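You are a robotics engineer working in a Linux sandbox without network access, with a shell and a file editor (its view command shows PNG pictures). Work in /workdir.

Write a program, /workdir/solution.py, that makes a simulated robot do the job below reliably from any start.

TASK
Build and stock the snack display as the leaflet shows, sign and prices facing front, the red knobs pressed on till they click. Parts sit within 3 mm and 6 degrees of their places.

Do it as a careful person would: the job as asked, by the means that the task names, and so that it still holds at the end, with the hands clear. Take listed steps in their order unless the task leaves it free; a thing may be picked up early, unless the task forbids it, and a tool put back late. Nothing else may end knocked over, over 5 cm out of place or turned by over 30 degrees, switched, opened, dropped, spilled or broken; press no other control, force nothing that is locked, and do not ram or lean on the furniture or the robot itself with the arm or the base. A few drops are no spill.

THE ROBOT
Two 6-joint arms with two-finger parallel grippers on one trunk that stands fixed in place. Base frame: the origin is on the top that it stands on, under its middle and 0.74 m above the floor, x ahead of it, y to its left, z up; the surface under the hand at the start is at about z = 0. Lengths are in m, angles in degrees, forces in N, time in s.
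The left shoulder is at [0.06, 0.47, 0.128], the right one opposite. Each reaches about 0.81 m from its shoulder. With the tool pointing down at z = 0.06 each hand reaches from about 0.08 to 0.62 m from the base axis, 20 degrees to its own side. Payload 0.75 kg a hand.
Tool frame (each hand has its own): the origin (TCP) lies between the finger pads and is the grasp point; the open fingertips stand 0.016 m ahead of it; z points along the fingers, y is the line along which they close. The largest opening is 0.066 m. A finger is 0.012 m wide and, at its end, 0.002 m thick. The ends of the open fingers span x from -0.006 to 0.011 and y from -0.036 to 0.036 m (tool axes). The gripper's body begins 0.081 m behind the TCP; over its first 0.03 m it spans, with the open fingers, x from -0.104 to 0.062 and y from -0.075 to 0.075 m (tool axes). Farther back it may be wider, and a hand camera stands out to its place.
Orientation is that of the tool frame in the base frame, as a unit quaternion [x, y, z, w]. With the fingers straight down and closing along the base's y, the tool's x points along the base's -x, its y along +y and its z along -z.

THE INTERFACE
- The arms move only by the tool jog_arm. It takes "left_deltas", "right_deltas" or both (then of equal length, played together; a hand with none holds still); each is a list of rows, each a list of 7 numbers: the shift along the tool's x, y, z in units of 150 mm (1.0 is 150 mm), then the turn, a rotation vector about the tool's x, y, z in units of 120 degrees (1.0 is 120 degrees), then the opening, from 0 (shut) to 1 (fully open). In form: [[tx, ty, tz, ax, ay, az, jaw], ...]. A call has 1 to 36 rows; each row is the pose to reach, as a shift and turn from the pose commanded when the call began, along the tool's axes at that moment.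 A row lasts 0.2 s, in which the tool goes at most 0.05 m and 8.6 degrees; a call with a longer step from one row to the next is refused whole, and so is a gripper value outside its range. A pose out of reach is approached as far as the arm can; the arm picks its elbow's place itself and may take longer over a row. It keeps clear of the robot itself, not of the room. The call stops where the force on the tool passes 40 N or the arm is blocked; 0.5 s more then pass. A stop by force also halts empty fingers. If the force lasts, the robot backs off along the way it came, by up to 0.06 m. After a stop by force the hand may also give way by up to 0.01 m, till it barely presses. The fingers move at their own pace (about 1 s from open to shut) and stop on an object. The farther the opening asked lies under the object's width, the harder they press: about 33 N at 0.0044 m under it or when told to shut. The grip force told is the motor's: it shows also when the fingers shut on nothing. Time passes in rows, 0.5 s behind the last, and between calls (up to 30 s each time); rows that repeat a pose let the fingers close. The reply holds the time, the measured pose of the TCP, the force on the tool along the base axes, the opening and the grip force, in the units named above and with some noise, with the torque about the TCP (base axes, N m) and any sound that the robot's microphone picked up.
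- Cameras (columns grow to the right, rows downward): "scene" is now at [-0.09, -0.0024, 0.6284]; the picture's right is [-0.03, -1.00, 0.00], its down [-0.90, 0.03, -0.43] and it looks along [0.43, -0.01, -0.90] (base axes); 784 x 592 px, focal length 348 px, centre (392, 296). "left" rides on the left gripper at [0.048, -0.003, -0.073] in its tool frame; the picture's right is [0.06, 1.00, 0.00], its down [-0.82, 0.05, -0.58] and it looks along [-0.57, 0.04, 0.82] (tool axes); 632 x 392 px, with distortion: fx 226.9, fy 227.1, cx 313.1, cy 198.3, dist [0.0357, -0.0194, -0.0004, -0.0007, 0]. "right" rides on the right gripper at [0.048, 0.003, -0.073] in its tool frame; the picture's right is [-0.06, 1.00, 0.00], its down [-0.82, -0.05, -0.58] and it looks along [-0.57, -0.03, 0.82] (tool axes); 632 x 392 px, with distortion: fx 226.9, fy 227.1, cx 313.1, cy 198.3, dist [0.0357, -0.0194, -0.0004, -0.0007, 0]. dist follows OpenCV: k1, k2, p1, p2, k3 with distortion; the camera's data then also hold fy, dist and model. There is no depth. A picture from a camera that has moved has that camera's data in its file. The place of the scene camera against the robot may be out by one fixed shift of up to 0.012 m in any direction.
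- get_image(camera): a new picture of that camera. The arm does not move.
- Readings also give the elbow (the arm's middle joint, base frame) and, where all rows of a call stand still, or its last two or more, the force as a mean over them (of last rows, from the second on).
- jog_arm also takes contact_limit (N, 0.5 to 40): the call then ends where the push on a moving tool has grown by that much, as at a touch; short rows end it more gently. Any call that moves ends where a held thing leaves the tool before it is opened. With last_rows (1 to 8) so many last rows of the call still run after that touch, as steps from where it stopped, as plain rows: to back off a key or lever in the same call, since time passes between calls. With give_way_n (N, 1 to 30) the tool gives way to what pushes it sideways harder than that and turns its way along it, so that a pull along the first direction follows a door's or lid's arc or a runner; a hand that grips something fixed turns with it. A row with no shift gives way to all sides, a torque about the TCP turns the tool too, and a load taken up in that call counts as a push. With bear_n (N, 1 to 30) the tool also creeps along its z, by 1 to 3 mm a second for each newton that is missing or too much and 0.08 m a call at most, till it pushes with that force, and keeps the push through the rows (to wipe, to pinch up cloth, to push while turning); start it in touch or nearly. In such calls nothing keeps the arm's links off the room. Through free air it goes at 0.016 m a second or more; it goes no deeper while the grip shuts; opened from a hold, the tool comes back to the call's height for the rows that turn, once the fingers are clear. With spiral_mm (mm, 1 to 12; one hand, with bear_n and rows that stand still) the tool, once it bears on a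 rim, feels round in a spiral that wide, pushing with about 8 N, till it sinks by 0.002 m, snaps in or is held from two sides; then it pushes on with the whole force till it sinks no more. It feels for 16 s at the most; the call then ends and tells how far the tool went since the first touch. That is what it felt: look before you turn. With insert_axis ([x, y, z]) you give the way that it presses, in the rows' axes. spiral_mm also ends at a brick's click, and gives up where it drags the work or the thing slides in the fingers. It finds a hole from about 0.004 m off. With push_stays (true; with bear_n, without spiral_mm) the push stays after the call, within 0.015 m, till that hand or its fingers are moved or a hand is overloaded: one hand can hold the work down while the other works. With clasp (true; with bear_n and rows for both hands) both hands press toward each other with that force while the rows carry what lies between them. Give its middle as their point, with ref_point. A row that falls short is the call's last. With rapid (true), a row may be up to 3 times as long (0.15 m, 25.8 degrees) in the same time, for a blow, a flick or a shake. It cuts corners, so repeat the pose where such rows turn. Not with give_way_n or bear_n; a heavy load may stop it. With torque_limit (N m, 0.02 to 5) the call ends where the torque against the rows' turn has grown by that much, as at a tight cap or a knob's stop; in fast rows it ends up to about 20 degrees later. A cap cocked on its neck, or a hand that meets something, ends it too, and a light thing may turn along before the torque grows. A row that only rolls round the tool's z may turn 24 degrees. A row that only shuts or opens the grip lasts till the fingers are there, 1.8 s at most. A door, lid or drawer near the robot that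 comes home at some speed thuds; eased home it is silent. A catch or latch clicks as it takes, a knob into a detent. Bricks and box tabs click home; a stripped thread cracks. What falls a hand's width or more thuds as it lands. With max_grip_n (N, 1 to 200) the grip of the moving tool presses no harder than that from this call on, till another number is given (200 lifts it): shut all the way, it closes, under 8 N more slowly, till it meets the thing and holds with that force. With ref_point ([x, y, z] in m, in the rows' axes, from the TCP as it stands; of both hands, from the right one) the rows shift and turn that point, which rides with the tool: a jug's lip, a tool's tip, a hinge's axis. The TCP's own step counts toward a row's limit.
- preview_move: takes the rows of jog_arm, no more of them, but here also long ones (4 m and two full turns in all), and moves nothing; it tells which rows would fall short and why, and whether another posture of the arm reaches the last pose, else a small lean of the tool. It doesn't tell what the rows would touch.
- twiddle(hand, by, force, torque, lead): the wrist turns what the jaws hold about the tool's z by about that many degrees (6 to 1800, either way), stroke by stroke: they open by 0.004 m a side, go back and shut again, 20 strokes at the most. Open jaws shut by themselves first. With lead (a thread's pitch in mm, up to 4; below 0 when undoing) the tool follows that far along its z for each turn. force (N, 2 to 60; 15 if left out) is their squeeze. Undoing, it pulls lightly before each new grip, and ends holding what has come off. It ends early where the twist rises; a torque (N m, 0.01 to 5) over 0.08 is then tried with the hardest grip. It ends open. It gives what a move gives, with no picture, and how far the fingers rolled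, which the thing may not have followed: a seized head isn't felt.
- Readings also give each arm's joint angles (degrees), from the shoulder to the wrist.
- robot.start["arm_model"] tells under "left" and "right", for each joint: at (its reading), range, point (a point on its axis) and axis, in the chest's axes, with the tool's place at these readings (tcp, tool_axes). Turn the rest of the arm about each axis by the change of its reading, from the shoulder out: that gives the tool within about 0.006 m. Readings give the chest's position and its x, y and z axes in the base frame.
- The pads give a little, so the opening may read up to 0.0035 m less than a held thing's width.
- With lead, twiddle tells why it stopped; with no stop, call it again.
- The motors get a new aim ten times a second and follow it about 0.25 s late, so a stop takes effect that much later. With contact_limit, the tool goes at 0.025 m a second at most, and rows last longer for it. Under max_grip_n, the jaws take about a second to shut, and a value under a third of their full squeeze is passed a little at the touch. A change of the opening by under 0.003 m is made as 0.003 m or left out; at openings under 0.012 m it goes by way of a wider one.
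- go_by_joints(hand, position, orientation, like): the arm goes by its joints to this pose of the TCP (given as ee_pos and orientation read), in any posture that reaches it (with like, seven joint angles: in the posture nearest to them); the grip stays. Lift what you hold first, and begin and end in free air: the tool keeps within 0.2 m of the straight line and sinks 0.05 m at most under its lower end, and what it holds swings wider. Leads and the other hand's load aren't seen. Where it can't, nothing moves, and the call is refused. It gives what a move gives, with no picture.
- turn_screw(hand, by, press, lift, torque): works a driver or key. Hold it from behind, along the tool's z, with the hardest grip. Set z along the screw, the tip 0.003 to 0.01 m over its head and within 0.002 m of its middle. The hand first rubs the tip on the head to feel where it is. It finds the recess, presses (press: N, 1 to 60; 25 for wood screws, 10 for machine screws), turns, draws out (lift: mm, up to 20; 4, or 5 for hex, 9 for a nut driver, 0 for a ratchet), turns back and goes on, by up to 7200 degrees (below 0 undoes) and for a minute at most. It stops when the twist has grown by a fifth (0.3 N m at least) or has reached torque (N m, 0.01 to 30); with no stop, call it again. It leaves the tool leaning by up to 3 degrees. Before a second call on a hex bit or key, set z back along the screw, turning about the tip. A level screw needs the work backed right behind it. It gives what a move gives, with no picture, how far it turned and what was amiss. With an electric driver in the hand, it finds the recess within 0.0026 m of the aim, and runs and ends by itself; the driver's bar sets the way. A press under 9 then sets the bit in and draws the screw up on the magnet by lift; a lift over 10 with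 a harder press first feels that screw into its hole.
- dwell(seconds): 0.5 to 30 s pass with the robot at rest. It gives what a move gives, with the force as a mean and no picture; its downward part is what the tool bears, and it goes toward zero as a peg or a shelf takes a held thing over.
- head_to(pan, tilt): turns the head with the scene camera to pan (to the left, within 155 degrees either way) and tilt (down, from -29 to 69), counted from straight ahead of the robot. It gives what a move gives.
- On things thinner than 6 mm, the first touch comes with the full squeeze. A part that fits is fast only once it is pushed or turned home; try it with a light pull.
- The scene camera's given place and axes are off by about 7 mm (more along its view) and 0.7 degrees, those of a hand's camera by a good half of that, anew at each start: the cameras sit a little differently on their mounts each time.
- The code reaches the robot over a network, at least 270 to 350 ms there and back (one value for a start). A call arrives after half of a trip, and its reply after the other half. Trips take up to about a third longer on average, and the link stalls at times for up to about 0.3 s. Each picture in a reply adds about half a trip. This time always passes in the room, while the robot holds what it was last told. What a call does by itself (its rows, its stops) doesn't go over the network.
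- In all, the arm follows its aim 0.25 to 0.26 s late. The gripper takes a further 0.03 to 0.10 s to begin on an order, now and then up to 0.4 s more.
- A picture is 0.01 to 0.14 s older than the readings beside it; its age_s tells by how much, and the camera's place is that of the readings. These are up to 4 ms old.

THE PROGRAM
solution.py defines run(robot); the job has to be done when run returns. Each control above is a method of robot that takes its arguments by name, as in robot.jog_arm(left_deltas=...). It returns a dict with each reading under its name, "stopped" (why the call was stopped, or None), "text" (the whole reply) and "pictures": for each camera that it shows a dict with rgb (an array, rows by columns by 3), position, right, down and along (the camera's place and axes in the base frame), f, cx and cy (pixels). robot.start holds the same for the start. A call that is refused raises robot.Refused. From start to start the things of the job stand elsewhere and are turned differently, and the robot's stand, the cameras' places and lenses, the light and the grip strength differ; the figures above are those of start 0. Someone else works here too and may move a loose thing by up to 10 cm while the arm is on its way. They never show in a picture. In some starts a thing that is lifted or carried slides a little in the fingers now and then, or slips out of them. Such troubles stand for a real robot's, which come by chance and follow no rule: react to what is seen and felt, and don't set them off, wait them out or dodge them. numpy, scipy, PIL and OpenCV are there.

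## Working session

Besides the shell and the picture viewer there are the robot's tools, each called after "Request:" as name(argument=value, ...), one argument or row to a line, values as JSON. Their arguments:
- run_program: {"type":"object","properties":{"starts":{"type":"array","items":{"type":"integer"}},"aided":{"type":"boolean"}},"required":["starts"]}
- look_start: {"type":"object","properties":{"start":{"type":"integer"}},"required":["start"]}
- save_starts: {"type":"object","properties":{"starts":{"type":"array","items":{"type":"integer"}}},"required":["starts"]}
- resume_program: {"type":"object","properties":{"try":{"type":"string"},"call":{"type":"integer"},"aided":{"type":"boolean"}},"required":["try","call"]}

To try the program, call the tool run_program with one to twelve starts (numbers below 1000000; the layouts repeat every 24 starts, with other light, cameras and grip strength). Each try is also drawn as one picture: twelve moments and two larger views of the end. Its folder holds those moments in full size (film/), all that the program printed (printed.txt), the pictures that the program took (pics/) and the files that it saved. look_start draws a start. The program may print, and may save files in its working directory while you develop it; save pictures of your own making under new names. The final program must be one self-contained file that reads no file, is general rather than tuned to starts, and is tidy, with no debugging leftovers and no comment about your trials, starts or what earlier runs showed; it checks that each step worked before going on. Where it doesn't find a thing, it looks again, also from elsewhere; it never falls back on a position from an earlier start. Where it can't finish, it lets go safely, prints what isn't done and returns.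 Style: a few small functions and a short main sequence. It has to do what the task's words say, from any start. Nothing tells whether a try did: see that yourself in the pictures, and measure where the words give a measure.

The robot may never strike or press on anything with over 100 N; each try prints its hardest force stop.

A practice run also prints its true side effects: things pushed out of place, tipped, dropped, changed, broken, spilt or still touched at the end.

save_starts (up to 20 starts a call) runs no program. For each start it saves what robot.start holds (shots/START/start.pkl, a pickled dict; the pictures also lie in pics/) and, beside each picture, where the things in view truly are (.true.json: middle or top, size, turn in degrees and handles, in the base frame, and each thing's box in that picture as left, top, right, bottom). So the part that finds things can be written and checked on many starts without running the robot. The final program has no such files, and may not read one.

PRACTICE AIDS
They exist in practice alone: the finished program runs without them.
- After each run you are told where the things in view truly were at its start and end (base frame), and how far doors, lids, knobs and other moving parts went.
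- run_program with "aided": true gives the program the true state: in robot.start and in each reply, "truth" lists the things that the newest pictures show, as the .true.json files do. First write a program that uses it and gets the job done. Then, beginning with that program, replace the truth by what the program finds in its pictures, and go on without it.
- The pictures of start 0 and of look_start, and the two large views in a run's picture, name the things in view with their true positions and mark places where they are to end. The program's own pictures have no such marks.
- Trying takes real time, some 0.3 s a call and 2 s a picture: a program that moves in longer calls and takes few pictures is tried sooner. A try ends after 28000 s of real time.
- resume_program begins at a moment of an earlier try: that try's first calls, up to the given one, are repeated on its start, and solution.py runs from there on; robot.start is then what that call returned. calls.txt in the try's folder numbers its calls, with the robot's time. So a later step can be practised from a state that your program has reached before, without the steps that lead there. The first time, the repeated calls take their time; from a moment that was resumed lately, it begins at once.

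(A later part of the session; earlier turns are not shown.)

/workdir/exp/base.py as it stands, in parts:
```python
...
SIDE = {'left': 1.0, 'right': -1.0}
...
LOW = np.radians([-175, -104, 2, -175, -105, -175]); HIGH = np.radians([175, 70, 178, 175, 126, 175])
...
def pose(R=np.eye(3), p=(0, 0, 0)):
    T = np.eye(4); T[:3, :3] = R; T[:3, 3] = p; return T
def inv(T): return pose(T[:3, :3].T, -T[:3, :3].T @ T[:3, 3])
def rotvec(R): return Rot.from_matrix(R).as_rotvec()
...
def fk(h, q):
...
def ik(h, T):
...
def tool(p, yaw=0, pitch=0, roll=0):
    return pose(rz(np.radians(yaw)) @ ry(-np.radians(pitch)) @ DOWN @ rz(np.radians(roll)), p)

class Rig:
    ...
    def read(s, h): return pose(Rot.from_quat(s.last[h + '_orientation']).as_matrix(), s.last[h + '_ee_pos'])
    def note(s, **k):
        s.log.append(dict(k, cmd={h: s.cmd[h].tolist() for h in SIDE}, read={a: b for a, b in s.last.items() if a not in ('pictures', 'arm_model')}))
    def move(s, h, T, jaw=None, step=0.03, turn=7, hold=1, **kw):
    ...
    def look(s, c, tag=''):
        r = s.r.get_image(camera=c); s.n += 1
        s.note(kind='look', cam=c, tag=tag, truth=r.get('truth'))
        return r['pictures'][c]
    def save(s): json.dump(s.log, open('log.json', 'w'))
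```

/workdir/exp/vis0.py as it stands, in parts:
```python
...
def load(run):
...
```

View /workdir/start0/pics/000_scene.png

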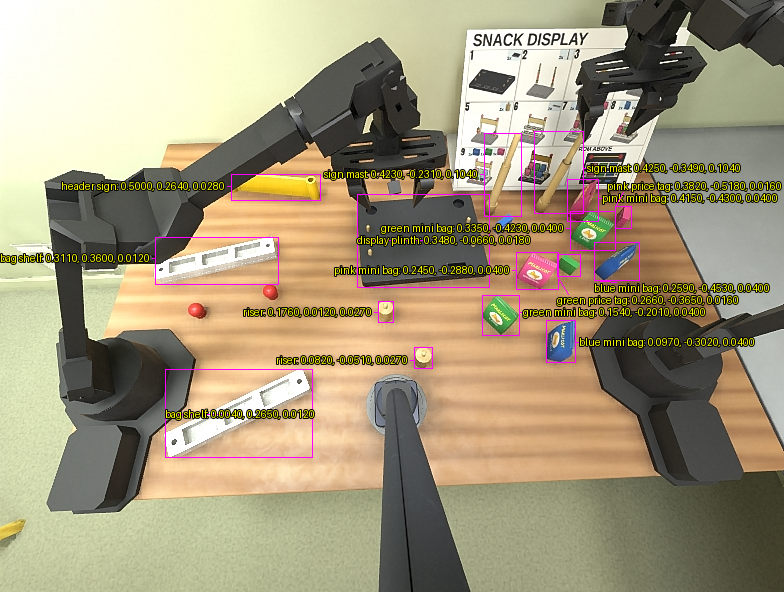

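```bash
cd /workdir; cat > exp/lay.py <<'E'
import json,glob,numpy as np
for s in range(24):
    T={}
    for c in ('scene','left','right'):
        for t in json.load(open(f'shots/{s}/pics/000_{c}.true.json'))['things']:
            T[(t['name'],tuple(t['centre']))]=t
    o=[]
    for (n,c),t in sorted(T.items()):
        n=n.replace('display ','').replace(' mini','').replace('price ','').replace('sign','').replace('bag shelf','shelf').replace('mast knob','knob').replace(' ','')
        n=n.replace('pink','p').replace('green','g').replace('blue','b')
        o.append(f"{n}({c[0]*100:.0f},{c[1]*100:.0f}"+(f",{t['yaw']:.0f})" if n[:3] in('pli','she','hea') else ')'))
    print(s,' '.join(o))
E
python exp/lay.py
```

```text
0 shelf(0,26,115) shelf(31,36,-77) bbag(10,-30) bbag(26,-45) plinth(35,-7,-87) gbag(15,-20) gbag(34,-42) gtag(27,-36) header(50,26,81) pbag(24,-29) pbag(42,-43) ptag(38,-52) riser(8,-5) riser(18,1) mast(42,-23) mast(42,-35)
1 shelf(37,34,93) shelf(58,22,-105) bbag(18,-27) bbag(22,8) plinth(39,1,-89) gbag(6,-28) gbag(22,-48) gtag(32,-18) header(47,36,103) pbag(36,-31) pbag(46,-29) ptag(37,-24) riser(7,11) riser(17,30) mast(39,-16) mast(44,-20)
2 shelf(32,23,-90) shelf(40,26,-91) bbag(21,-49) bbag(53,2) plinth(27,-6,-4) gbag(34,-38) gbag(47,-44) gtag(44,-26) header(53,34,48) pbag(14,-25) pbag(50,-7) ptag(36,-23) riser(24,21) riser(39,10) mast(44,-21) mast(48,-28)
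3 shelf(33,36,-92) shelf(39,37,-92) bbag(26,-42) bbag(31,-27) plinth(39,6,-100) gbag(22,-32) gbag(38,-14) gtag(34,-36) header(59,37,-45) pbag(18,-20) pbag(48,-26) ptag(20,-13) riser(20,8) riser(47,25) mast(41,-20) mast(49,-17)
4 shelf(29,29,-89) shelf(38,33,98) bbag(16,-8) bbag(24,-47) plinth(32,1,91) gbag(18,-24) gbag(38,-32) gtag(9,-2) header(55,22,97) pbag(2,-29) pbag(27,-30) ptag(10,-23) riser(-1,20) riser(14,5) mast(33,-22) mast(38,-24)
5 shelf(23,37,-91) shelf(33,40,-88) bbag(27,-40) bbag(37,-28) plinth(28,6,-80) gbag(2,-25) gbag(23,-30) gtag(19,-18) header(48,26,-113) pbag(14,-18) pbag(34,-39) ptag(9,4) riser(3,12) riser(8,29) mast(31,-13) mast(32,-18)
6 shelf(27,32,-88) shelf(37,31,-87) bbag(9,-18) bbag(25,-19) plinth(34,2,-88) gbag(3,-27) gbag(18,-35) gtag(18,11) header(52,26,34) pbag(10,-32) pbag(34,-27) ptag(28,-44) riser(4,11) riser(15,-6) mast(34,-15) mast(42,-19)
7 shelf(33,36,-92) shelf(42,35,-91) bbag(24,-3) bbag(34,-9) plinth(42,9,-178) gbag(30,-38) gbag(48,-27) gtag(11,3) header(54,36,90) pbag(18,3) pbag(45,-40) ptag(7,-11) riser(19,16) riser(22,23) mast(36,-18) mast(42,-10)
8 shelf(26,31,-91) shelf(34,31,-90) bbag(4,-20) bbag(51,0) plinth(29,4,13) gbag(20,-21) gbag(34,-46) gtag(14,-16) header(48,39,-20) pbag(24,-35) pbag(35,-33) ptag(42,-31) riser(16,23) riser(51,29) mast(35,-28) mast(37,-14)
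9 shelf(32,40,-86) shelf(40,38,-90) bbag(24,-26) bbag(44,-39) plinth(36,7,-91) gbag(10,2) gbag(13,-10) gtag(17,22) header(61,40,91) pbag(32,-35) pbag(36,-44) ptag(27,-12) riser(16,29) riser(46,32) mast(42,-22) mast(43,-10)
10 shelf(31,32,88) shelf(41,36,-90) bbag(7,-19) bbag(36,-26) plinth(36,-1,-93) gbag(44,-34) gbag(51,14) gtag(37,-31) header(56,35,148) pbag(24,-45) pbag(27,-27) ptag(40,-46) riser(19,21) riser(22,7) mast(43,-22) mast(46,-27)
11 shelf(33,51,-88) shelf(41,34,-92) bbag(25,1) bbag(32,-4) plinth(43,10,-179) gbag(19,-19) gbag(44,-42) gtag(46,-8) header(61,33,-93) pbag(14,-34) pbag(30,-12) ptag(32,-20) riser(23,28) riser(50,27) mast(40,-18) mast(40,-8)
12 shelf(32,29,-93) shelf(44,24,-86) bbag(27,-36) bbag(34,-24) plinth(28,-5,-19) gbag(40,-52) gbag(51,12) gtag(46,-34) header(59,31,-56) pbag(13,-27) pbag(33,-41) ptag(46,-42) riser(15,32) riser(53,-6) mast(38,-33) mast(47,-21)
13 shelf(33,46,86) shelf(41,22,-3) bbag(33,-13) bbag(36,-24) plinth(35,4,171) gbag(10,-8) gbag(28,-27) gtag(41,-29) header(51,36,44) pbag(22,-14) pbag(42,-35) ptag(20,-38) riser(17,-7) riser(64,11) mast(47,-13) mast(49,-19)
14 shelf(30,33,-90) shelf(38,28,81) bbag(21,-2) bbag(41,-22) plinth(38,-0,-96) gbag(16,-24) gbag(21,6) gtag(17,15) header(53,28,-130) pbag(16,-32) pbag(33,-30) ptag(24,-11) riser(15,2) riser(22,50) mast(35,-25) mast(56,-6)
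15 shelf(31,28,90) shelf(38,27,-94) bbag(33,-36) bbag(42,-32) plinth(44,-1,0) gbag(21,-43) gbag(33,-51) gtag(36,-25) header(57,26,37) pbag(16,-14) pbag(45,-50) ptag(16,-26) riser(10,14) riser(19,16) mast(43,-25) mast(47,-20)
16 shelf(12,23,-98) shelf(34,36,-96) bbag(20,-32) bbag(25,-13) plinth(40,-6,-89) gbag(38,-42) gbag(56,-1) gtag(22,-3) header(45,24,96) pbag(26,-22) pbag(48,-42) ptag(32,-50) riser(29,15) riser(35,17) mast(44,-28) mast(44,-22)
17 shelf(32,47,74) shelf(43,43,93) bbag(8,-25) bbag(22,-14) plinth(40,8,-85) gbag(19,1) gbag(37,-43) gtag(24,10) header(58,41,128) pbag(26,-29) pbag(59,4) ptag(29,-21) riser(11,10) riser(20,29) mast(37,-22) mast(42,-19)
18 shelf(29,58,-12) shelf(59,19,-106) bbag(37,-21) bbag(47,-30) plinth(38,4,-90) gbag(6,-32) gbag(20,11) gtag(21,-36) header(42,34,-153) pbag(29,-18) pbag(37,-29) ptag(36,-43) riser(10,15) riser(29,22) mast(44,-23) mast(49,-17)
19 shelf(29,33,-90) shelf(41,36,-94) bbag(17,-33) bbag(19,-11) plinth(40,6,-90) gbag(24,-1) gbag(34,-34) gtag(40,-35) header(46,37,-91) pbag(19,-22) pbag(29,-13) ptag(40,-43) riser(25,8) riser(57,29) mast(38,-18) mast(50,-19)
20 shelf(33,40,-88) shelf(40,36,-91) bbag(25,-13) bbag(34,-18) plinth(32,6,86) gbag(10,-23) gbag(52,10) gtag(17,-13) header(57,28,-19) pbag(20,-34) pbag(33,-27) ptag(32,-36) riser(22,51) riser(27,30) mast(44,-18) mast(47,-11)
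21 shelf(33,38,-85) shelf(39,36,-90) bbag(43,-10) bbag(56,14) plinth(39,8,-92) gbag(14,-34) gbag(21,-13) gtag(13,-1) header(55,38,4) pbag(30,-12) pbag(43,-24) ptag(12,-25) riser(15,36) riser(24,16) mast(38,-19) mast(48,-17)
22 shelf(32,29,-90) shelf(43,29,-87) bbag(18,-36) bbag(57,-6) plinth(38,1,179) gbag(22,-24) gbag(46,-36) gtag(20,-14) header(56,26,100) pbag(29,-16) pbag(40,-51) ptag(43,-14) riser(15,19) riser(34,44) mast(36,-17) mast(45,-22)
23 shelf(32,44,-89) shelf(41,35,-92) bbag(30,-12) bbag(30,-43) plinth(38,6,-90) gbag(39,-22) gbag(54,16) gtag(40,-37) header(52,33,-107) pbag(13,-11) pbag(17,-33) ptag(12,-22) riser(18,5) riser(23,17) mast(36,-16) mast(44,-12)
```

View /workdir/v/leaf0.jpg

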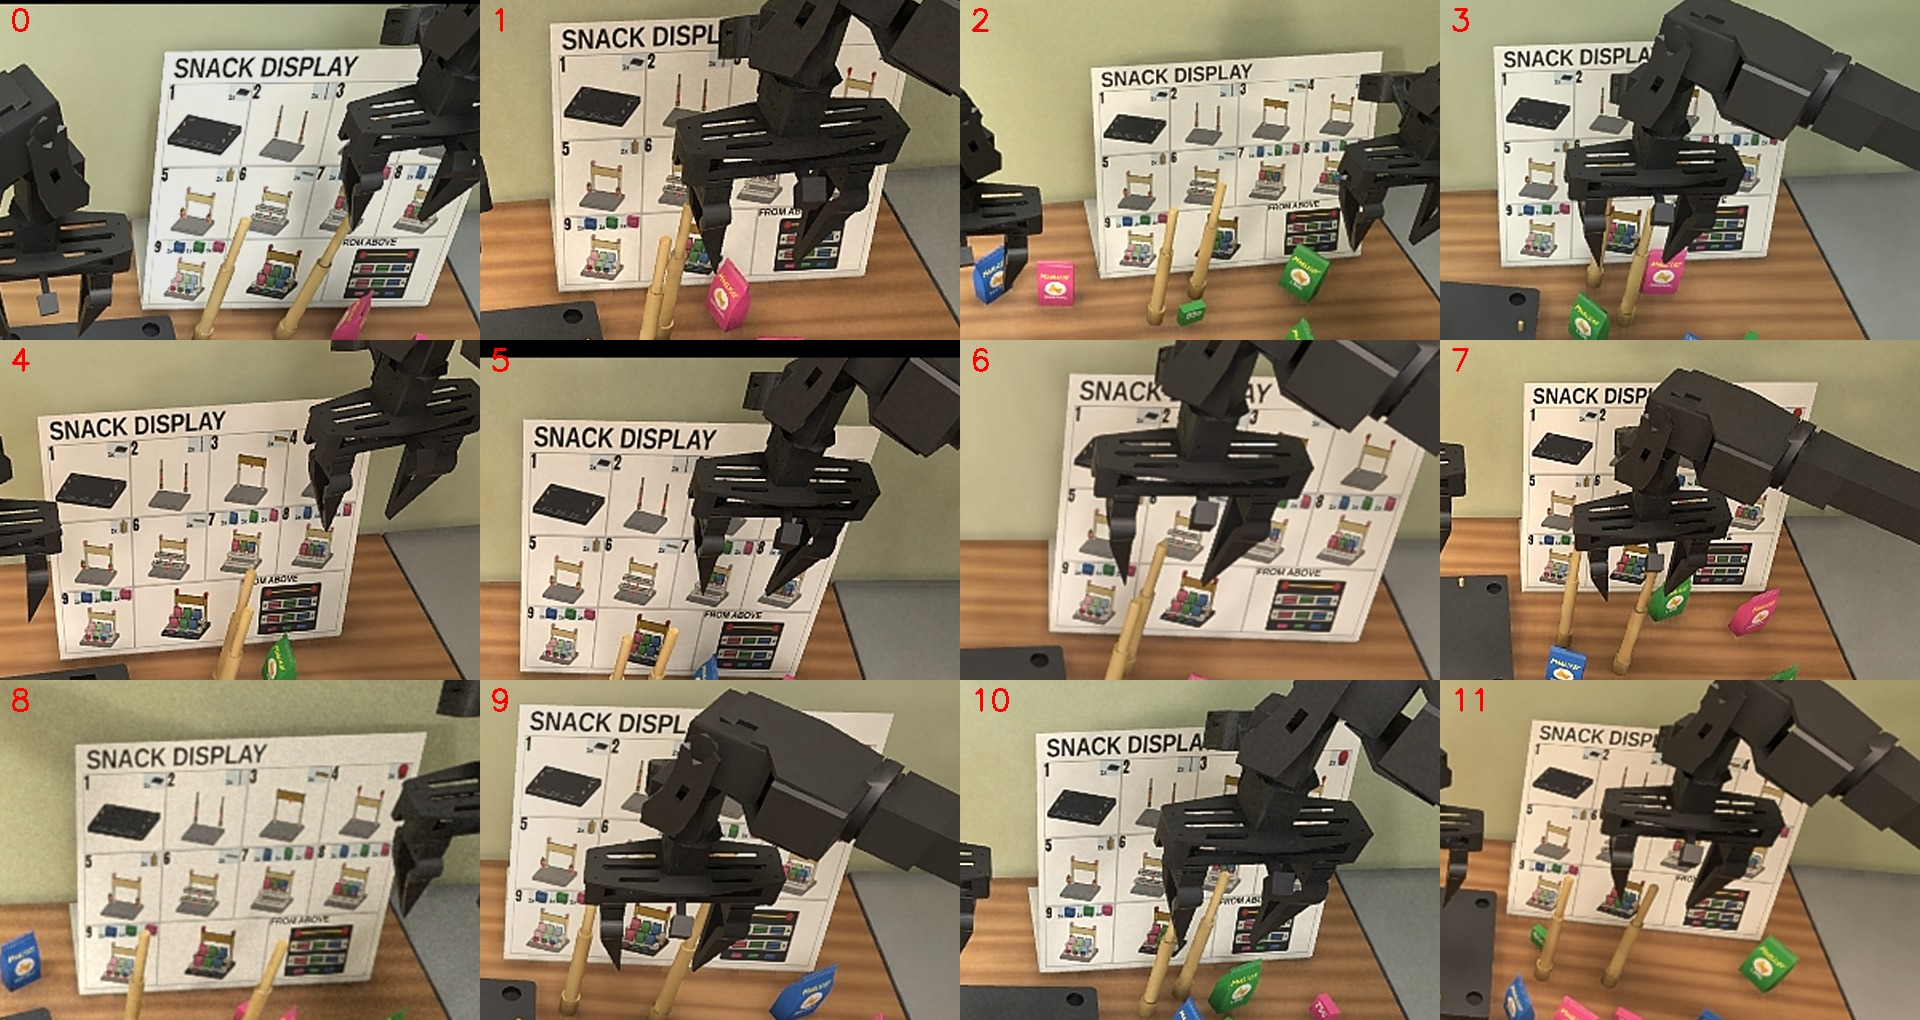

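```bash
cd /workdir; cat > exp/t6.py <<'E'
from vis0 import *
def jacob(h,q):
    T=fk(h,q); J=np.zeros((6,6))
    for k in range(6):
        d=np.zeros(6); d[k]=1e-6; U=fk(h,q+d); J[:3,k]=(U[:3,3]-T[:3,3])/1e-6; J[3:,k]=rotvec(U[:3,:3]@T[:3,:3].T)/1e-6
    return J
for run in ('005_start9','006_start5','006_start2','007_start9','007_start8','007_start10'):
    L=[e for e in json.load(open(f'/workdir/runs/{run}/log.json')) if e['kind']=='move']
    E=[];Tq=[]
    for e in L:
        h=e['hand']; r=e['read']; T=pose(Rot.from_quat(r[h+'_orientation']).as_matrix(),r[h+'_ee_pos']); q=ik(h,T); c=ik(h,np.array(e['cmd'][h]))
        if q is None or c is None or abs(c-q).max()>0.05: continue
        E.append(c-q); Tq.append(jacob(h,q).T@np.r_[r[h+'_contact_force'],r[h+'_ft_torque']])
    E=np.array(E);Tq=np.array(Tq); print(run,len(E))
    for k in range(6):
        A=np.c_[E[:,k],np.ones(len(E))]; x=np.linalg.lstsq(A,Tq[:,k],rcond=None)[0]
        print('  j',k,'K %.1f off %.2f rms %.3f  sd %.2f'%(x[0],x[1],(Tq[:,k]-A@x).std(),Tq[:,k].std()),'lead pct',np.degrees(np.percentile(E[:,k],[5,25,75,95])).round(2))
print(L[-1]['read']['text'])
E
python exp/t6.py
```

```text
005_start9 12
  j 0 K -2.6 off 0.06 rms 0.227  sd 0.23 lead pct [-0.16 -0.09  0.08  0.59]
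  j 1 K 17.4 off 0.28 rms 0.645  sd 0.70 lead pct [-1.5  -1.17  0.59  1.04]
  j 2 K -83.0 off 0.06 rms 1.177  sd 1.69 lead pct [-1.17 -0.37  0.54  1.28]
  j 3 K -16.1 off -0.05 rms 0.074  sd 0.09 lead pct [-0.43 -0.18 -0.02  0.08]
  j 4 K 47.1 off 0.08 rms 1.000  sd 1.09 lead pct [-0.91 -0.4   0.36  0.7 ]
  j 5 K 0.0 off 0.01 rms 0.025  sd 0.02 lead pct [-0.12  0.01  0.21  0.51]
006_start5 32
  j 0 K 2.5 off -0.09 rms 0.258  sd 0.26 lead pct [-0.23 -0.06  0.29  0.57]
  j 1 K 14.2 off 0.27 rms 0.606  sd 0.65 lead pct [-1.68 -0.92  0.56  1.2 ]
  j 2 K -95.7 off -0.20 rms 1.297  sd 1.74 lead pct [-1.23 -0.76  0.38  0.72]
  j 3 K 0.5 off 0.00 rms 0.100  sd 0.10 lead pct [-1.24 -0.58  0.1   0.28]
  j 4 K 60.1 off -0.00 rms 1.022  sd 1.11 lead pct [-0.67 -0.24  0.42  0.66]
  j 5 K -0.5 off 0.00 rms 0.025  sd 0.03 lead pct [-0.31 -0.1   0.38  1.17]
006_start2 97
  j 0 K 4.9 off -0.02 rms 0.243  sd 0.24 lead pct [-0.28 -0.11  0.01  0.24]
  j 1 K 1.4 off 0.26 rms 0.514  sd 0.51 lead pct [-1.76 -0.58  0.06  1.11]
  j 2 K -138.7 off -0.56 rms 0.788  sd 1.15 lead pct [-0.82 -0.4  -0.05  0.33]
  j 3 K -2.1 off 0.00 rms 0.100  sd 0.10 lead pct [-0.42 -0.27 -0.1   0.6 ]
  j 4 K 19.5 off -0.19 rms 0.705  sd 0.71 lead pct [-0.51 -0.1   0.19  0.37]
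  j 5 K 0.4 off 0.00 rms 0.021  sd 0.02 lead pct [-0.32  0.06  0.21  0.32]
007_start9 23
  j 0 K 5.5 off -0.01 rms 0.197  sd 0.20 lead pct [-0.3  -0.15  0.53  0.8 ]
  j 1 K -18.3 off 0.05 rms 0.486  sd 0.54 lead pct [-1.15  0.16  1.    1.18]
  j 2 K -76.7 off -0.05 rms 0.898  sd 1.13 lead pct [-0.67 -0.33  0.33  0.85]
  j 3 K -0.0 off -0.01 rms 0.102  sd 0.10 lead pct [-1.71 -0.81  0.2   0.33]
  j 4 K -8.5 off 0.05 rms 0.579  sd 0.58 lead pct [-0.7  -0.31  0.15  0.56]
  j 5 K 0.3 off 0.00 rms 0.031  sd 0.03 lead pct [-0.51 -0.15  0.78  1.19]
007_start8 15
  j 0 K 13.5 off -0.09 rms 0.127  sd 0.14 lead pct [-0.04  0.23  0.52  0.63]
  j 1 K -2.6 off -0.24 rms 0.440  sd 0.44 lead pct [-0.77 -0.11  0.32  0.73]
  j 2 K -68.5 off -0.48 rms 0.571  sd 0.89 lead pct [-0.85 -0.42  0.4   0.71]
  j 3 K 1.2 off 0.05 rms 0.078  sd 0.08 lead pct [-2.69 -2.03  0.05  0.26]
  j 4 K 18.8 off -0.15 rms 0.375  sd 0.40 lead pct [-0.64 -0.41  0.11  0.66]
  j 5 K 0.6 off -0.00 rms 0.025  sd 0.03 lead pct [-0.21  0.08  1.65  2.22]
007_start10 11
  j 0 K -1.2 off 0.09 rms 0.208  sd 0.21 lead pct [-0.18 -0.05  0.18  0.36]
  j 1 K 3.8 off 0.17 rms 0.285  sd 0.29 lead pct [-1.47 -0.86  0.37  0.54]
  j 2 K -183.3 off 0.03 rms 0.633  sd 1.30 lead pct [-0.59 -0.32  0.23  0.39]
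  j 3 K -11.4 off -0.07 rms 0.083  sd 0.09 lead pct [-0.69 -0.56 -0.32 -0.11]
  j 4 K 82.4 off 0.23 rms 0.713  sd 0.77 lead pct [-0.28 -0.22  0.03  0.28]
  j 5 K -3.6 off 0.00 rms 0.024  sd 0.03 lead pct [-0.2  -0.08  0.09  0.3 ]
time: 26.8
left_ee_pos: [0.3472, 0.0709, 0.2164]
left_orientation: [0.0, 1.0, 0.007, -0.003]
left_contact_force: [0.0, 0.8, 0.4]
left_ft_torque: [-0.04, -0.01, 0.01]
left_width: 0.066
left_finger_force: 0.1
left_joint angles: [54.3, 29.7, 0.0, 49.3, -0.1, 101.9, 54.2]
left_elbow: [0.177, 0.307, 0.3589]
right_ee_pos: [0.465, -0.3522, 0.2642]
right_orientation: [0.978, -0.21, -0.008, -0.002]
right_contact_force: [-3.7, 0.1, -3.0]
right_ft_torque: [0.04, -0.11, 0.0]
right_width: 0.066
right_finger_force: 0.1
right_joint angles: [15.9, 13.9, 0.0, 64.7, 0.6, 102.0, -139.7]
right_elbow: [0.185, -0.434, 0.405]
right joints allow a turn about the tool's z of: [310.0, -30.0]
chest position: [-0.0, 0.0, 0.1279]
chest axes: [[1.0, 0.0, 0.0], [0.0, 1.0, 0.0], [0.0, 0.0, 1.0]]
head pan, tilt: [-2.6, 60.2]
```

```bash
cd /workdir; cat > exp/e4.py <<'E'
def run(robot):
    g = Rig(robot)
    def ok(h, T):
        q = ik(h, T)
        return q is not None and q[2] > np.radians(35) and q[4] > 0.3 and np.all(q > LOW + 0.08) and np.all(q < HIGH - 0.08)
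    def joint(h, T):
        a, b = ik(h, g.cmd[h]), ik(h, T)
        n = 1
        while True:
            P = [fk(h, a + (b - a) * k / n) for k in range(n + 1)]
            D = [inv(x) @ y for x, y in zip(P, P[1:])]
            if max(np.linalg.norm(d[:3, 3]) for d in D) < 0.045 and max(np.linalg.norm(rotvec(d[:3, :3])) for d in D) < 0.135: break
            n += 1
        P = P[1:] + [P[-1]] * 2
        for k in range(0, len(P), 16):
            rows = [list((inv(g.cmd[h]) @ p)[:3, 3] / 0.15) + list(np.degrees(rotvec((inv(g.cmd[h]) @ p)[:3, :3])) / 120) + [g.jaw[h]] for p in P[k:k + 16]]
            g.last = robot.jog_arm(**{h + '_deltas': rows}); g.cmd[h] = P[k:k + 16][-1]
        g.note(kind='move', hand=h)
    def show(h, tag):
        r = g.last; T = g.read(h)
        print(tag, 't', r['time'], 'err mm', ((T[:3, 3] - g.cmd[h][:3, 3]) * 1000).round(1), 'z', T[2, 3], 'lead', np.degrees(ik(h, g.cmd[h]) - ik(h, T)).round(2), 'F', r[h + '_contact_force'], r.get(h + '_mean force'), r['stopped'], [k for k in r if 'reach' in k])
    for h in SIDE:
        T = g.cmd[h].copy(); T[2, 3] = 0.28
        while not ok(h, T): T[:2, 3] += 0.02 * (np.array([0.06, 0.47 * SIDE[h]]) - T[:2, 3])
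        g.move(h, T); joint(h, tool([0.25, 0.45 * SIDE[h], 0.28]))
    g.last = robot.head_to(pan=0, tilt=58); p = g.look('scene', 'survey')
    P = [t for t in robot.start['truth'] if 'plinth' in t['name']][0]['centre']
    h = 'left'
    if abs(P[0] - 0.359) < 0.003:
        eye = np.array(p['position'])
        for col, tag in ((1, 'side'), (0, 'front')):
            best = None
            for c in ([0.2, 0.1, 0.33], [0.25, 0.12, 0.35], [0.2, 0.2, 0.33], [0.28, 0.2, 0.33]):
                v = (eye - c) / np.linalg.norm(eye - c)
                for sg in (1, -1):
                    for a in np.radians(np.arange(0, 360, 10)):
                        e1 = np.cross(v, [0, 0, 1]); e1 /= np.linalg.norm(e1); z = np.cos(a) * e1 + np.sin(a) * np.cross(v, e1)
                        R = np.array([np.cross(sg * v, z), sg * v, z]).T if col == 1 else np.array([sg * v, np.cross(z, sg * v), z]).T
                        T = pose(R, c + 0.08 * z)
                        if ok(h, T) and T[2, 3] > 0.24 and T[0, 3] > 0.17:
                            q = ik(h, T); s = abs(q[3]) + 0.3 * abs(q[5]) + abs(q[4] - 0.9)
                            if best is None or s < best[0]: best = s, T
            print(tag, best)
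            if best: joint(h, best[1]); show(h, tag); g.look('scene', tag)
        joint(h, tool([0.25, 0.45, 0.28]))
    else:
        for c, yaw, pitch in (([0.12, 0.15], -60, 0), ([0.44, 0.58], 15, 0), ([0.6, 0.56], 10, 45)):
            joint(h, tool(c + [0.2], yaw, pitch)); g.move(h, tool(c + [0.06], yaw, pitch), jaw=0, hold=3); show(h, 'above')
            for hold in (0, 1, 2, 3):
                for z in (0.09, 0.06):
                    g.move(h, tool(c + [z], yaw, pitch), hold=hold); show(h, 'hold %d' % hold)
            for z in (0.02, 0.01, 0.0, -0.01, -0.02, -0.03):
                g.move(h, tool(c + [z], yaw, pitch), hold=4, step=0.01); show(h, 'press %.3f' % z); g.log[-1]['tag'] = 'press'
                if g.last['stopped'] or abs(g.last[h + '_contact_force'][2]) > 22: break
            for d in ((0.01, 0), (-0.01, 0), (0, 0.01), (0, -0.01)):
                g.move(h, tool([c[0] + d[0], c[1] + d[1], z], yaw, pitch), hold=4, step=0.01); show(h, 'side %s' % (d,)); g.log[-1]['tag'] = 'side'
            g.move(h, tool(c + [0.06], yaw, pitch), hold=3); g.move(h, tool(c + [0.02], yaw, pitch), hold=3); show(h, 'near')
            if pitch == 0 and yaw < 0:
                g.move(h, g.cmd[h], hold=8, bear_n=5); show(h, 'bear'); print(g.last['text'])
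            elif pitch == 0:
                g.move(h, tool(c + [-0.02], yaw, pitch), step=0.004, contact_limit=3); show(h, 'contact'); print(g.last['text'])
            else:
                g.move(h, g.cmd[h], hold=8, bear_n=6, spiral_mm=3, insert_axis=list(g.cmd[h][:3, :3].T @ [0, 0, -1])); show(h, 'spiral'); print(g.last['text'])
            g.move(h, g.cmd[h], hold=3); show(h, 'still')
            g.move(h, pose(p=[0, 0, 0.06]) @ g.cmd[h], hold=3); show(h, 'up')
            g.move(h, pose(p=[0, 0, 0.12]) @ g.cmd[h], hold=3); show(h, 'up')
    g.save()
E
cat exp/base.py exp/e4.py > solution.py
python - <<'E'
import json
for s in (15,13,2,12):
    print(s,[(t['name'],t['centre'][:2]) for t in json.load(open(f'/workdir/shots/{s}/pics/000_scene.true.json'))['things'] if t['centre'][1]>0])
E
```

```text
15 [('riser', [0.104, 0.145]), ('bag shelf', [0.309, 0.281]), ('riser', [0.186, 0.162]), ('bag shelf', [0.375, 0.274]), ('header sign', [0.573, 0.255])]
13 [('display plinth', [0.347, 0.038]), ('bag shelf', [0.333, 0.464]), ('riser', [0.638, 0.112]), ('bag shelf', [0.412, 0.219]), ('header sign', [0.509, 0.362])]
2 [('riser', [0.243, 0.206]), ('bag shelf', [0.322, 0.232]), ('blue mini bag', [0.528, 0.019]), ('riser', [0.389, 0.097]), ('bag shelf', [0.404, 0.259]), ('header sign', [0.526, 0.34])]
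12 [('riser', [0.152, 0.32]), ('bag shelf', [0.32, 0.294]), ('bag shelf', [0.436, 0.244]), ('green mini bag', [0.51, 0.115]), ('header sign', [0.594, 0.314])]
```

```bash
cd /workdir; python - <<'E'
import json,cv2,numpy as np
ims=[]
for s in (2,12):
    im=cv2.imread(f'shots/{s}/pics/000_scene.png'); m=json.load(open(f'shots/{s}/pics/000_scene.json'))
    R=np.array([m['right'],m['down'],m['along']])
    for x in np.arange(0,0.71,0.1):
        for y in np.arange(-0.6,0.71,0.1):
            q=R@(np.array([x,y,0])-m['position']); u=(m['cx']+m['f']*q[0]/q[2],m['cy']+m['f']*q[1]/q[2])
            cv2.circle(im,(int(u[0]),int(u[1])),2,(255,0,255) if abs(y)<.01 or x==0 else (255,0,0),-1)
    ims.append(im[60:500])
cv2.imwrite('v/a.jpg',np.hstack(ims),[1,85])
E
```

```text
(no output)
```

View /workdir/v/a.jpg

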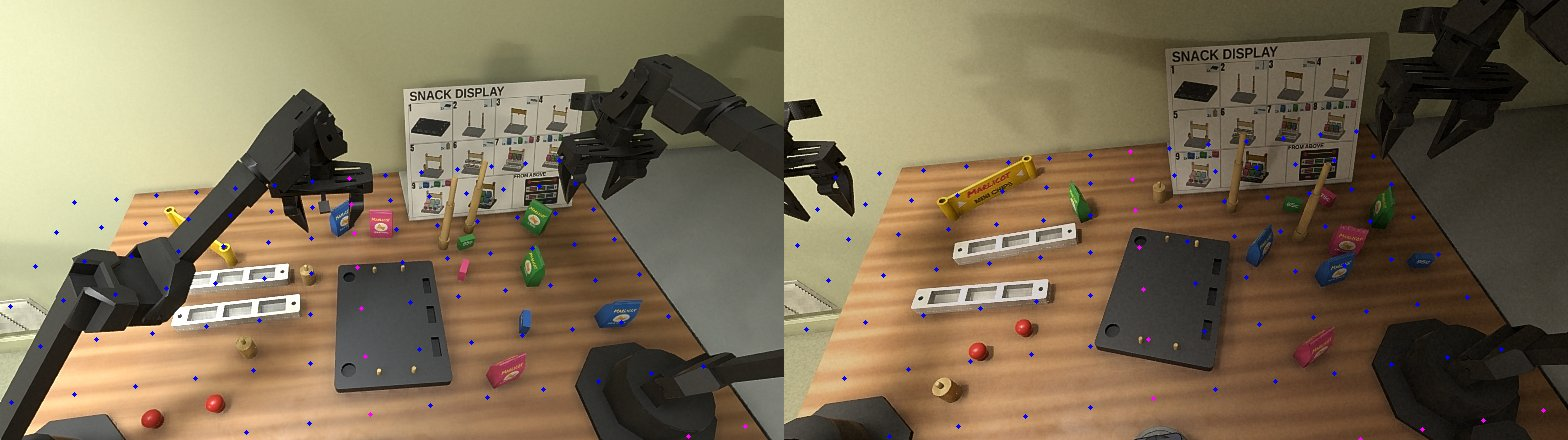

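```bash
cd /workdir; sed -i 's/(\[0.12, 0.15\], -60, 0), (\[0.44, 0.58\], 15, 0), (\[0.6, 0.56\], 10, 45)/([0.14, 0.13], -60, 0), ([0.32, 0.49], 5, 0), ([0.58, 0.50], 5, 40)/' exp/e4.py; cat exp/base.py exp/e4.py > solution.py; grep -n "0.32, 0.49" solution.py | head -2
```

```text
110:        for c, yaw, pitch in (([0.14, 0.13], -60, 0), ([0.32, 0.49], 5, 0), ([0.58, 0.50], 5, 40)):
```

Request:
run_program(
  starts=[9,12],
  aided=true,
)

```text
start 9: the program ran to its end; ended at 24 s after 11 calls; force stops 0; side effects: none; picture: runs/008_start9/film.png
truly, at the start (base frame, m): display plinth middle [0.359, 0.072, 0.018], turned -91.0 degrees; riser middle [0.164, 0.288, 0.027], turned -64.0 degrees; bag shelf middle [0.318, 0.401, 0.012], turned -86.0 degrees; pink mini bag middle [0.322, -0.352, 0.04], turned -80.0 degrees; green mini bag middle [0.096, 0.022, 0.04], turned -82.0 degrees; blue mini bag middle [0.238, -0.257, 0.04], turned -76.0 degrees; sign mast middle [0.43, -0.103, 0.104], turned -95.0 degrees; riser middle [0.464, 0.318, 0.027], turned 145.0 degrees; bag shelf middle [0.402, 0.378, 0.012], turned -90.0 degrees; pink mini bag middle [0.355, -0.442, 0.04], turned -10.0 degrees; green mini bag middle [0.126, -0.105, 0.04], turned -55.0 degrees; blue mini bag middle [0.44, -0.394, 0.04], turned 117.0 degrees; sign mast middle [0.415, -0.216, 0.104], turned -66.0 degrees; header sign middle [0.612, 0.399, 0.028], turned 91.0 degrees; pink price tag middle [0.269, -0.115, 0.016], turned -48.0 degrees; green price tag middle [0.169, 0.224, 0.016], turned 73.0 degrees
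truly, at the end (base frame, m): display plinth middle [0.359, 0.072, 0.018], turned -91.0 degrees; riser middle [0.164, 0.288, 0.027], turned -64.0 degrees; bag shelf middle [0.318, 0.401, 0.012], turned -86.0 degrees; pink mini bag middle [0.322, -0.352, 0.04], turned -80.0 degrees; green mini bag middle [0.096, 0.022, 0.04], turned -82.0 degrees; blue mini bag middle [0.238, -0.257, 0.04], turned -76.0 degrees; sign mast middle [0.43, -0.103, 0.104], turned -95.0 degrees; riser middle [0.464, 0.318, 0.027], turned 145.0 degrees; bag shelf middle [0.402, 0.378, 0.012], turned -90.0 degrees; pink mini bag middle [0.355, -0.442, 0.04], turned -10.0 degrees; green mini bag middle [0.126, -0.105, 0.04], turned -55.0 degrees; blue mini bag middle [0.44, -0.394, 0.04], turned 117.0 degrees; sign mast middle [0.415, -0.216, 0.104], turned -66.0 degrees; header sign middle [0.612, 0.399, 0.028], turned 91.0 degrees; pink price tag middle [0.269, -0.115, 0.016], turned -48.0 degrees; green price tag middle [0.169, 0.224, 0.016], turned 73.0 degrees
side (np.float64(0.9053543150127787), array([[-0.79314174,  0.60763344, -0.0413253 ,  0.19669398],
       [ 0.37500684,  0.43377613, -0.81927293,  0.13445817],
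       [-0.4798917 , -0.66529683, -0.57191266,  0.28424699],
       [ 0.        ,  0.        ,  0.        ,  1.        ]]))
side t 15.4 err mm [-2.   4.   6.9] z 0.2911 lead [-0.03  1.42 -0.01  0.75 -0.08 -0.64] F [0.2, 1.4, 2.0] [0.32, 0.17, 2.38] None []
front (np.float64(1.2830236991464343), array([[-0.60763344, -0.79314174, -0.0413253 ,  0.19669398],
       [-0.43377613,  0.37500684, -0.81927293,  0.13445817],
       [ 0.66529683, -0.4798917 , -0.57191266,  0.28424699],
       [ 0.        ,  0.        ,  0.        ,  1.        ]]))
front t 19.7 err mm [-1.1  2.8  4.3] z 0.2885 lead [ 0.02  1.   -0.15  0.4   0.1  -0.27] F [-0.5, 0.6, -0.7] [-0.53, 0.99, 0.1] None []

start 12: the program ran to its end; ended at 166 s after 77 calls; force stops 3, the hardest at 45 N; side effects: none; picture: runs/008_start12/film.png
truly, at the start (base frame, m): display plinth middle [0.282, -0.047, 0.018], turned -19.0 degrees; riser middle [0.152, 0.32, 0.027], turned -110.0 degrees; bag shelf middle [0.32, 0.294, 0.012], turned -93.0 degrees; pink mini bag middle [0.33, -0.409, 0.04], turned -113.0 degrees; green mini bag middle [0.4, -0.519, 0.04], turned -20.0 degrees; blue mini bag middle [0.273, -0.361, 0.04], turned -79.0 degrees; sign mast middle [0.474, -0.213, 0.104], turned -95.0 degrees; riser middle [0.528, -0.059, 0.027], turned 92.0 degrees; bag shelf middle [0.436, 0.244, 0.012], turned -86.0 degrees; pink mini bag middle [0.134, -0.27, 0.04], turned -66.0 degrees; green mini bag middle [0.51, 0.115, 0.04], turned 21.0 degrees; blue mini bag middle [0.344, -0.238, 0.04], turned 133.0 degrees; sign mast middle [0.375, -0.333, 0.104], turned -117.0 degrees; header sign middle [0.594, 0.314, 0.028], turned -56.0 degrees; pink price tag middle [0.465, -0.425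, 0.016], turned -146.0 degrees; green price tag middle [0.456, -0.344, 0.016], turned -114.0 degrees
truly, at the end (base frame, m): display plinth middle [0.282, -0.047, 0.018], turned -19.0 degrees; riser middle [0.152, 0.32, 0.027], turned -110.0 degrees; bag shelf middle [0.32, 0.294, 0.012], turned -93.0 degrees; pink mini bag middle [0.33, -0.409, 0.04], turned -113.0 degrees; green mini bag middle [0.4, -0.519, 0.04], turned -20.0 degrees; blue mini bag middle [0.273, -0.361, 0.04], turned -79.0 degrees; sign mast middle [0.474, -0.213, 0.104], turned -95.0 degrees; riser middle [0.528, -0.059, 0.027], turned 92.0 degrees; bag shelf middle [0.436, 0.244, 0.012], turned -86.0 degrees; pink mini bag middle [0.134, -0.27, 0.04], turned -66.0 degrees; green mini bag middle [0.51, 0.115, 0.04], turned 21.0 degrees; blue mini bag middle [0.344, -0.238, 0.04], turned 133.0 degrees; sign mast middle [0.375, -0.333, 0.104], turned -117.0 degrees; header sign middle [0.594, 0.314, 0.028], turned -56.0 degrees; pink price tag middle [0.465, -0.425, 0.016], turned -146.0 degrees; green price tag middle [0.456, -0.344, 0.016], turned -114.0 degrees
ured one
side (0.01, 0) t 127.2 err mm [ 6.8  7.4 54.9] z 0.0249 lead [  1.19   6.56   1.14 -75.04  -4.49  74.68] F [1.4, -0.2, 4.9] [-24.79, -1.96, 19.09] stopped in row 4 (left hand): the force on the tool passed its limit at 40 N (the readings are from after the stop); the commanded pose is now the measured one []
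side (-0.01, 0) t 129.5 err mm [10.7  6.4 55. ] z 0.025 lead [   1.14    6.45    1.57 -146.16   -0.36  145.83] F [9.0, 0.5, 3.1] [8.75, 0.56, 2.39] None []
side (0, 0.01) t 131.7 err mm [ 5.5  5.5 58.3] z 0.0283 lead [   1.03    7.37    0.52 -160.8    -3.41  160.3 ] F [-4.9, -1.3, 0.5] [-4.93, -1.29, 0.67] None []
side (0, -0.01) t 133.8 err mm [ 6.6  8.4 58.4] z 0.0284 lead [   1.42    7.27    0.81 -100.4    -2.12  100.26] F [-1.3, -0.3, 0.7] [-1.38, -0.18, 0.19] None []
near t 137.9 err mm [ 5.9  7.1 63. ] z 0.083 lead [  1.26   6.85   2.34 -12.07  -6.21  11.72] F [0.0, 0.8, 2.5] [1.16, -0.01, 2.11] None []
spiral t 159.3 err mm [8.5 5.9 4.6] z 0.0246 lead [  1.17  -0.42  -0.06 -14.01   3.99  14.11] F [-8.4, -0.2, 8.9] [-0.26, 0.11, 7.04] None []
time: 159.3
left_ee_pos: [0.5885, 0.5059, 0.0246]
left_orientation: [-0.044, 0.928, 0.007, 0.369]
left_contact_force: [-8.4, -0.2, 8.9]
left_mean force: [-0.26, 0.11, 7.04]
left_ft_torque: [0.05, 0.12, 0.02]
left_width: 0.0004
left_finger_force: 0.8
left_joint angles: [-3.9, 24.0, 0.0, 109.9, -0.3, 2.8, 1.9]
left_elbow: [0.2361, 0.482, 0.378]
right_ee_pos: [0.2511, -0.4471, 0.2787]
right_orientation: [0.0, 1.0, 0.001, -0.001]
right_contact_force: [0.4, 0.3, 0.2]
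right_mean force: [-0.02, 0.05, -0.01]
right_ft_torque: [-0.01, 0.06, 0.01]
right_width: 0.0659
right_finger_force: 0.0
right_joint angles: [6.7, -30.5, 0.0, 108.6, 0.1, 102.0, 6.7]
right_elbow: [-0.0399, -0.482, 0.4171]
left joints allow a turn about the tool's z of: [210.0, -180.0]
the left tool went since the first touch: [-0.0014, -0.0022, 0.0]
chest position: [-0.0001, 0.0, 0.1278]
chest axes: [[1.0, 0.0, 0.0002], [0.0, 1.0, 0.0001], [-0.0002, -0.0001, 1.0]]
head pan, tilt: [0.0, 58.0]
stops so far: 3, the hardest at 45 N
still t 161.0 err mm [8.6 6.  4.6] z 0.0246 lead [  1.16  -0.44  -0.03 -13.02   3.98  13.01] F [-11.1, -0.2, 9.5] [-10.28, -0.28, 10.12] None []
up t 163.1 err mm [  1.4   5.4 -23.1] z 0.0569 lead [ 0.9  -2.74 -1.16 -2.15  4.24  1.38] F [1.1, 0.8, -3.6] [-0.19, 0.21, -3.07] None []
up t 165.3 err mm [ -0.1   7.1 -22.3] z 0.1777 lead [ 1.26 -0.95 -3.28 -1.99  4.67  1.38] F [0.3, -0.2, -2.8] [0.28, -0.33, -2.92] None []
```

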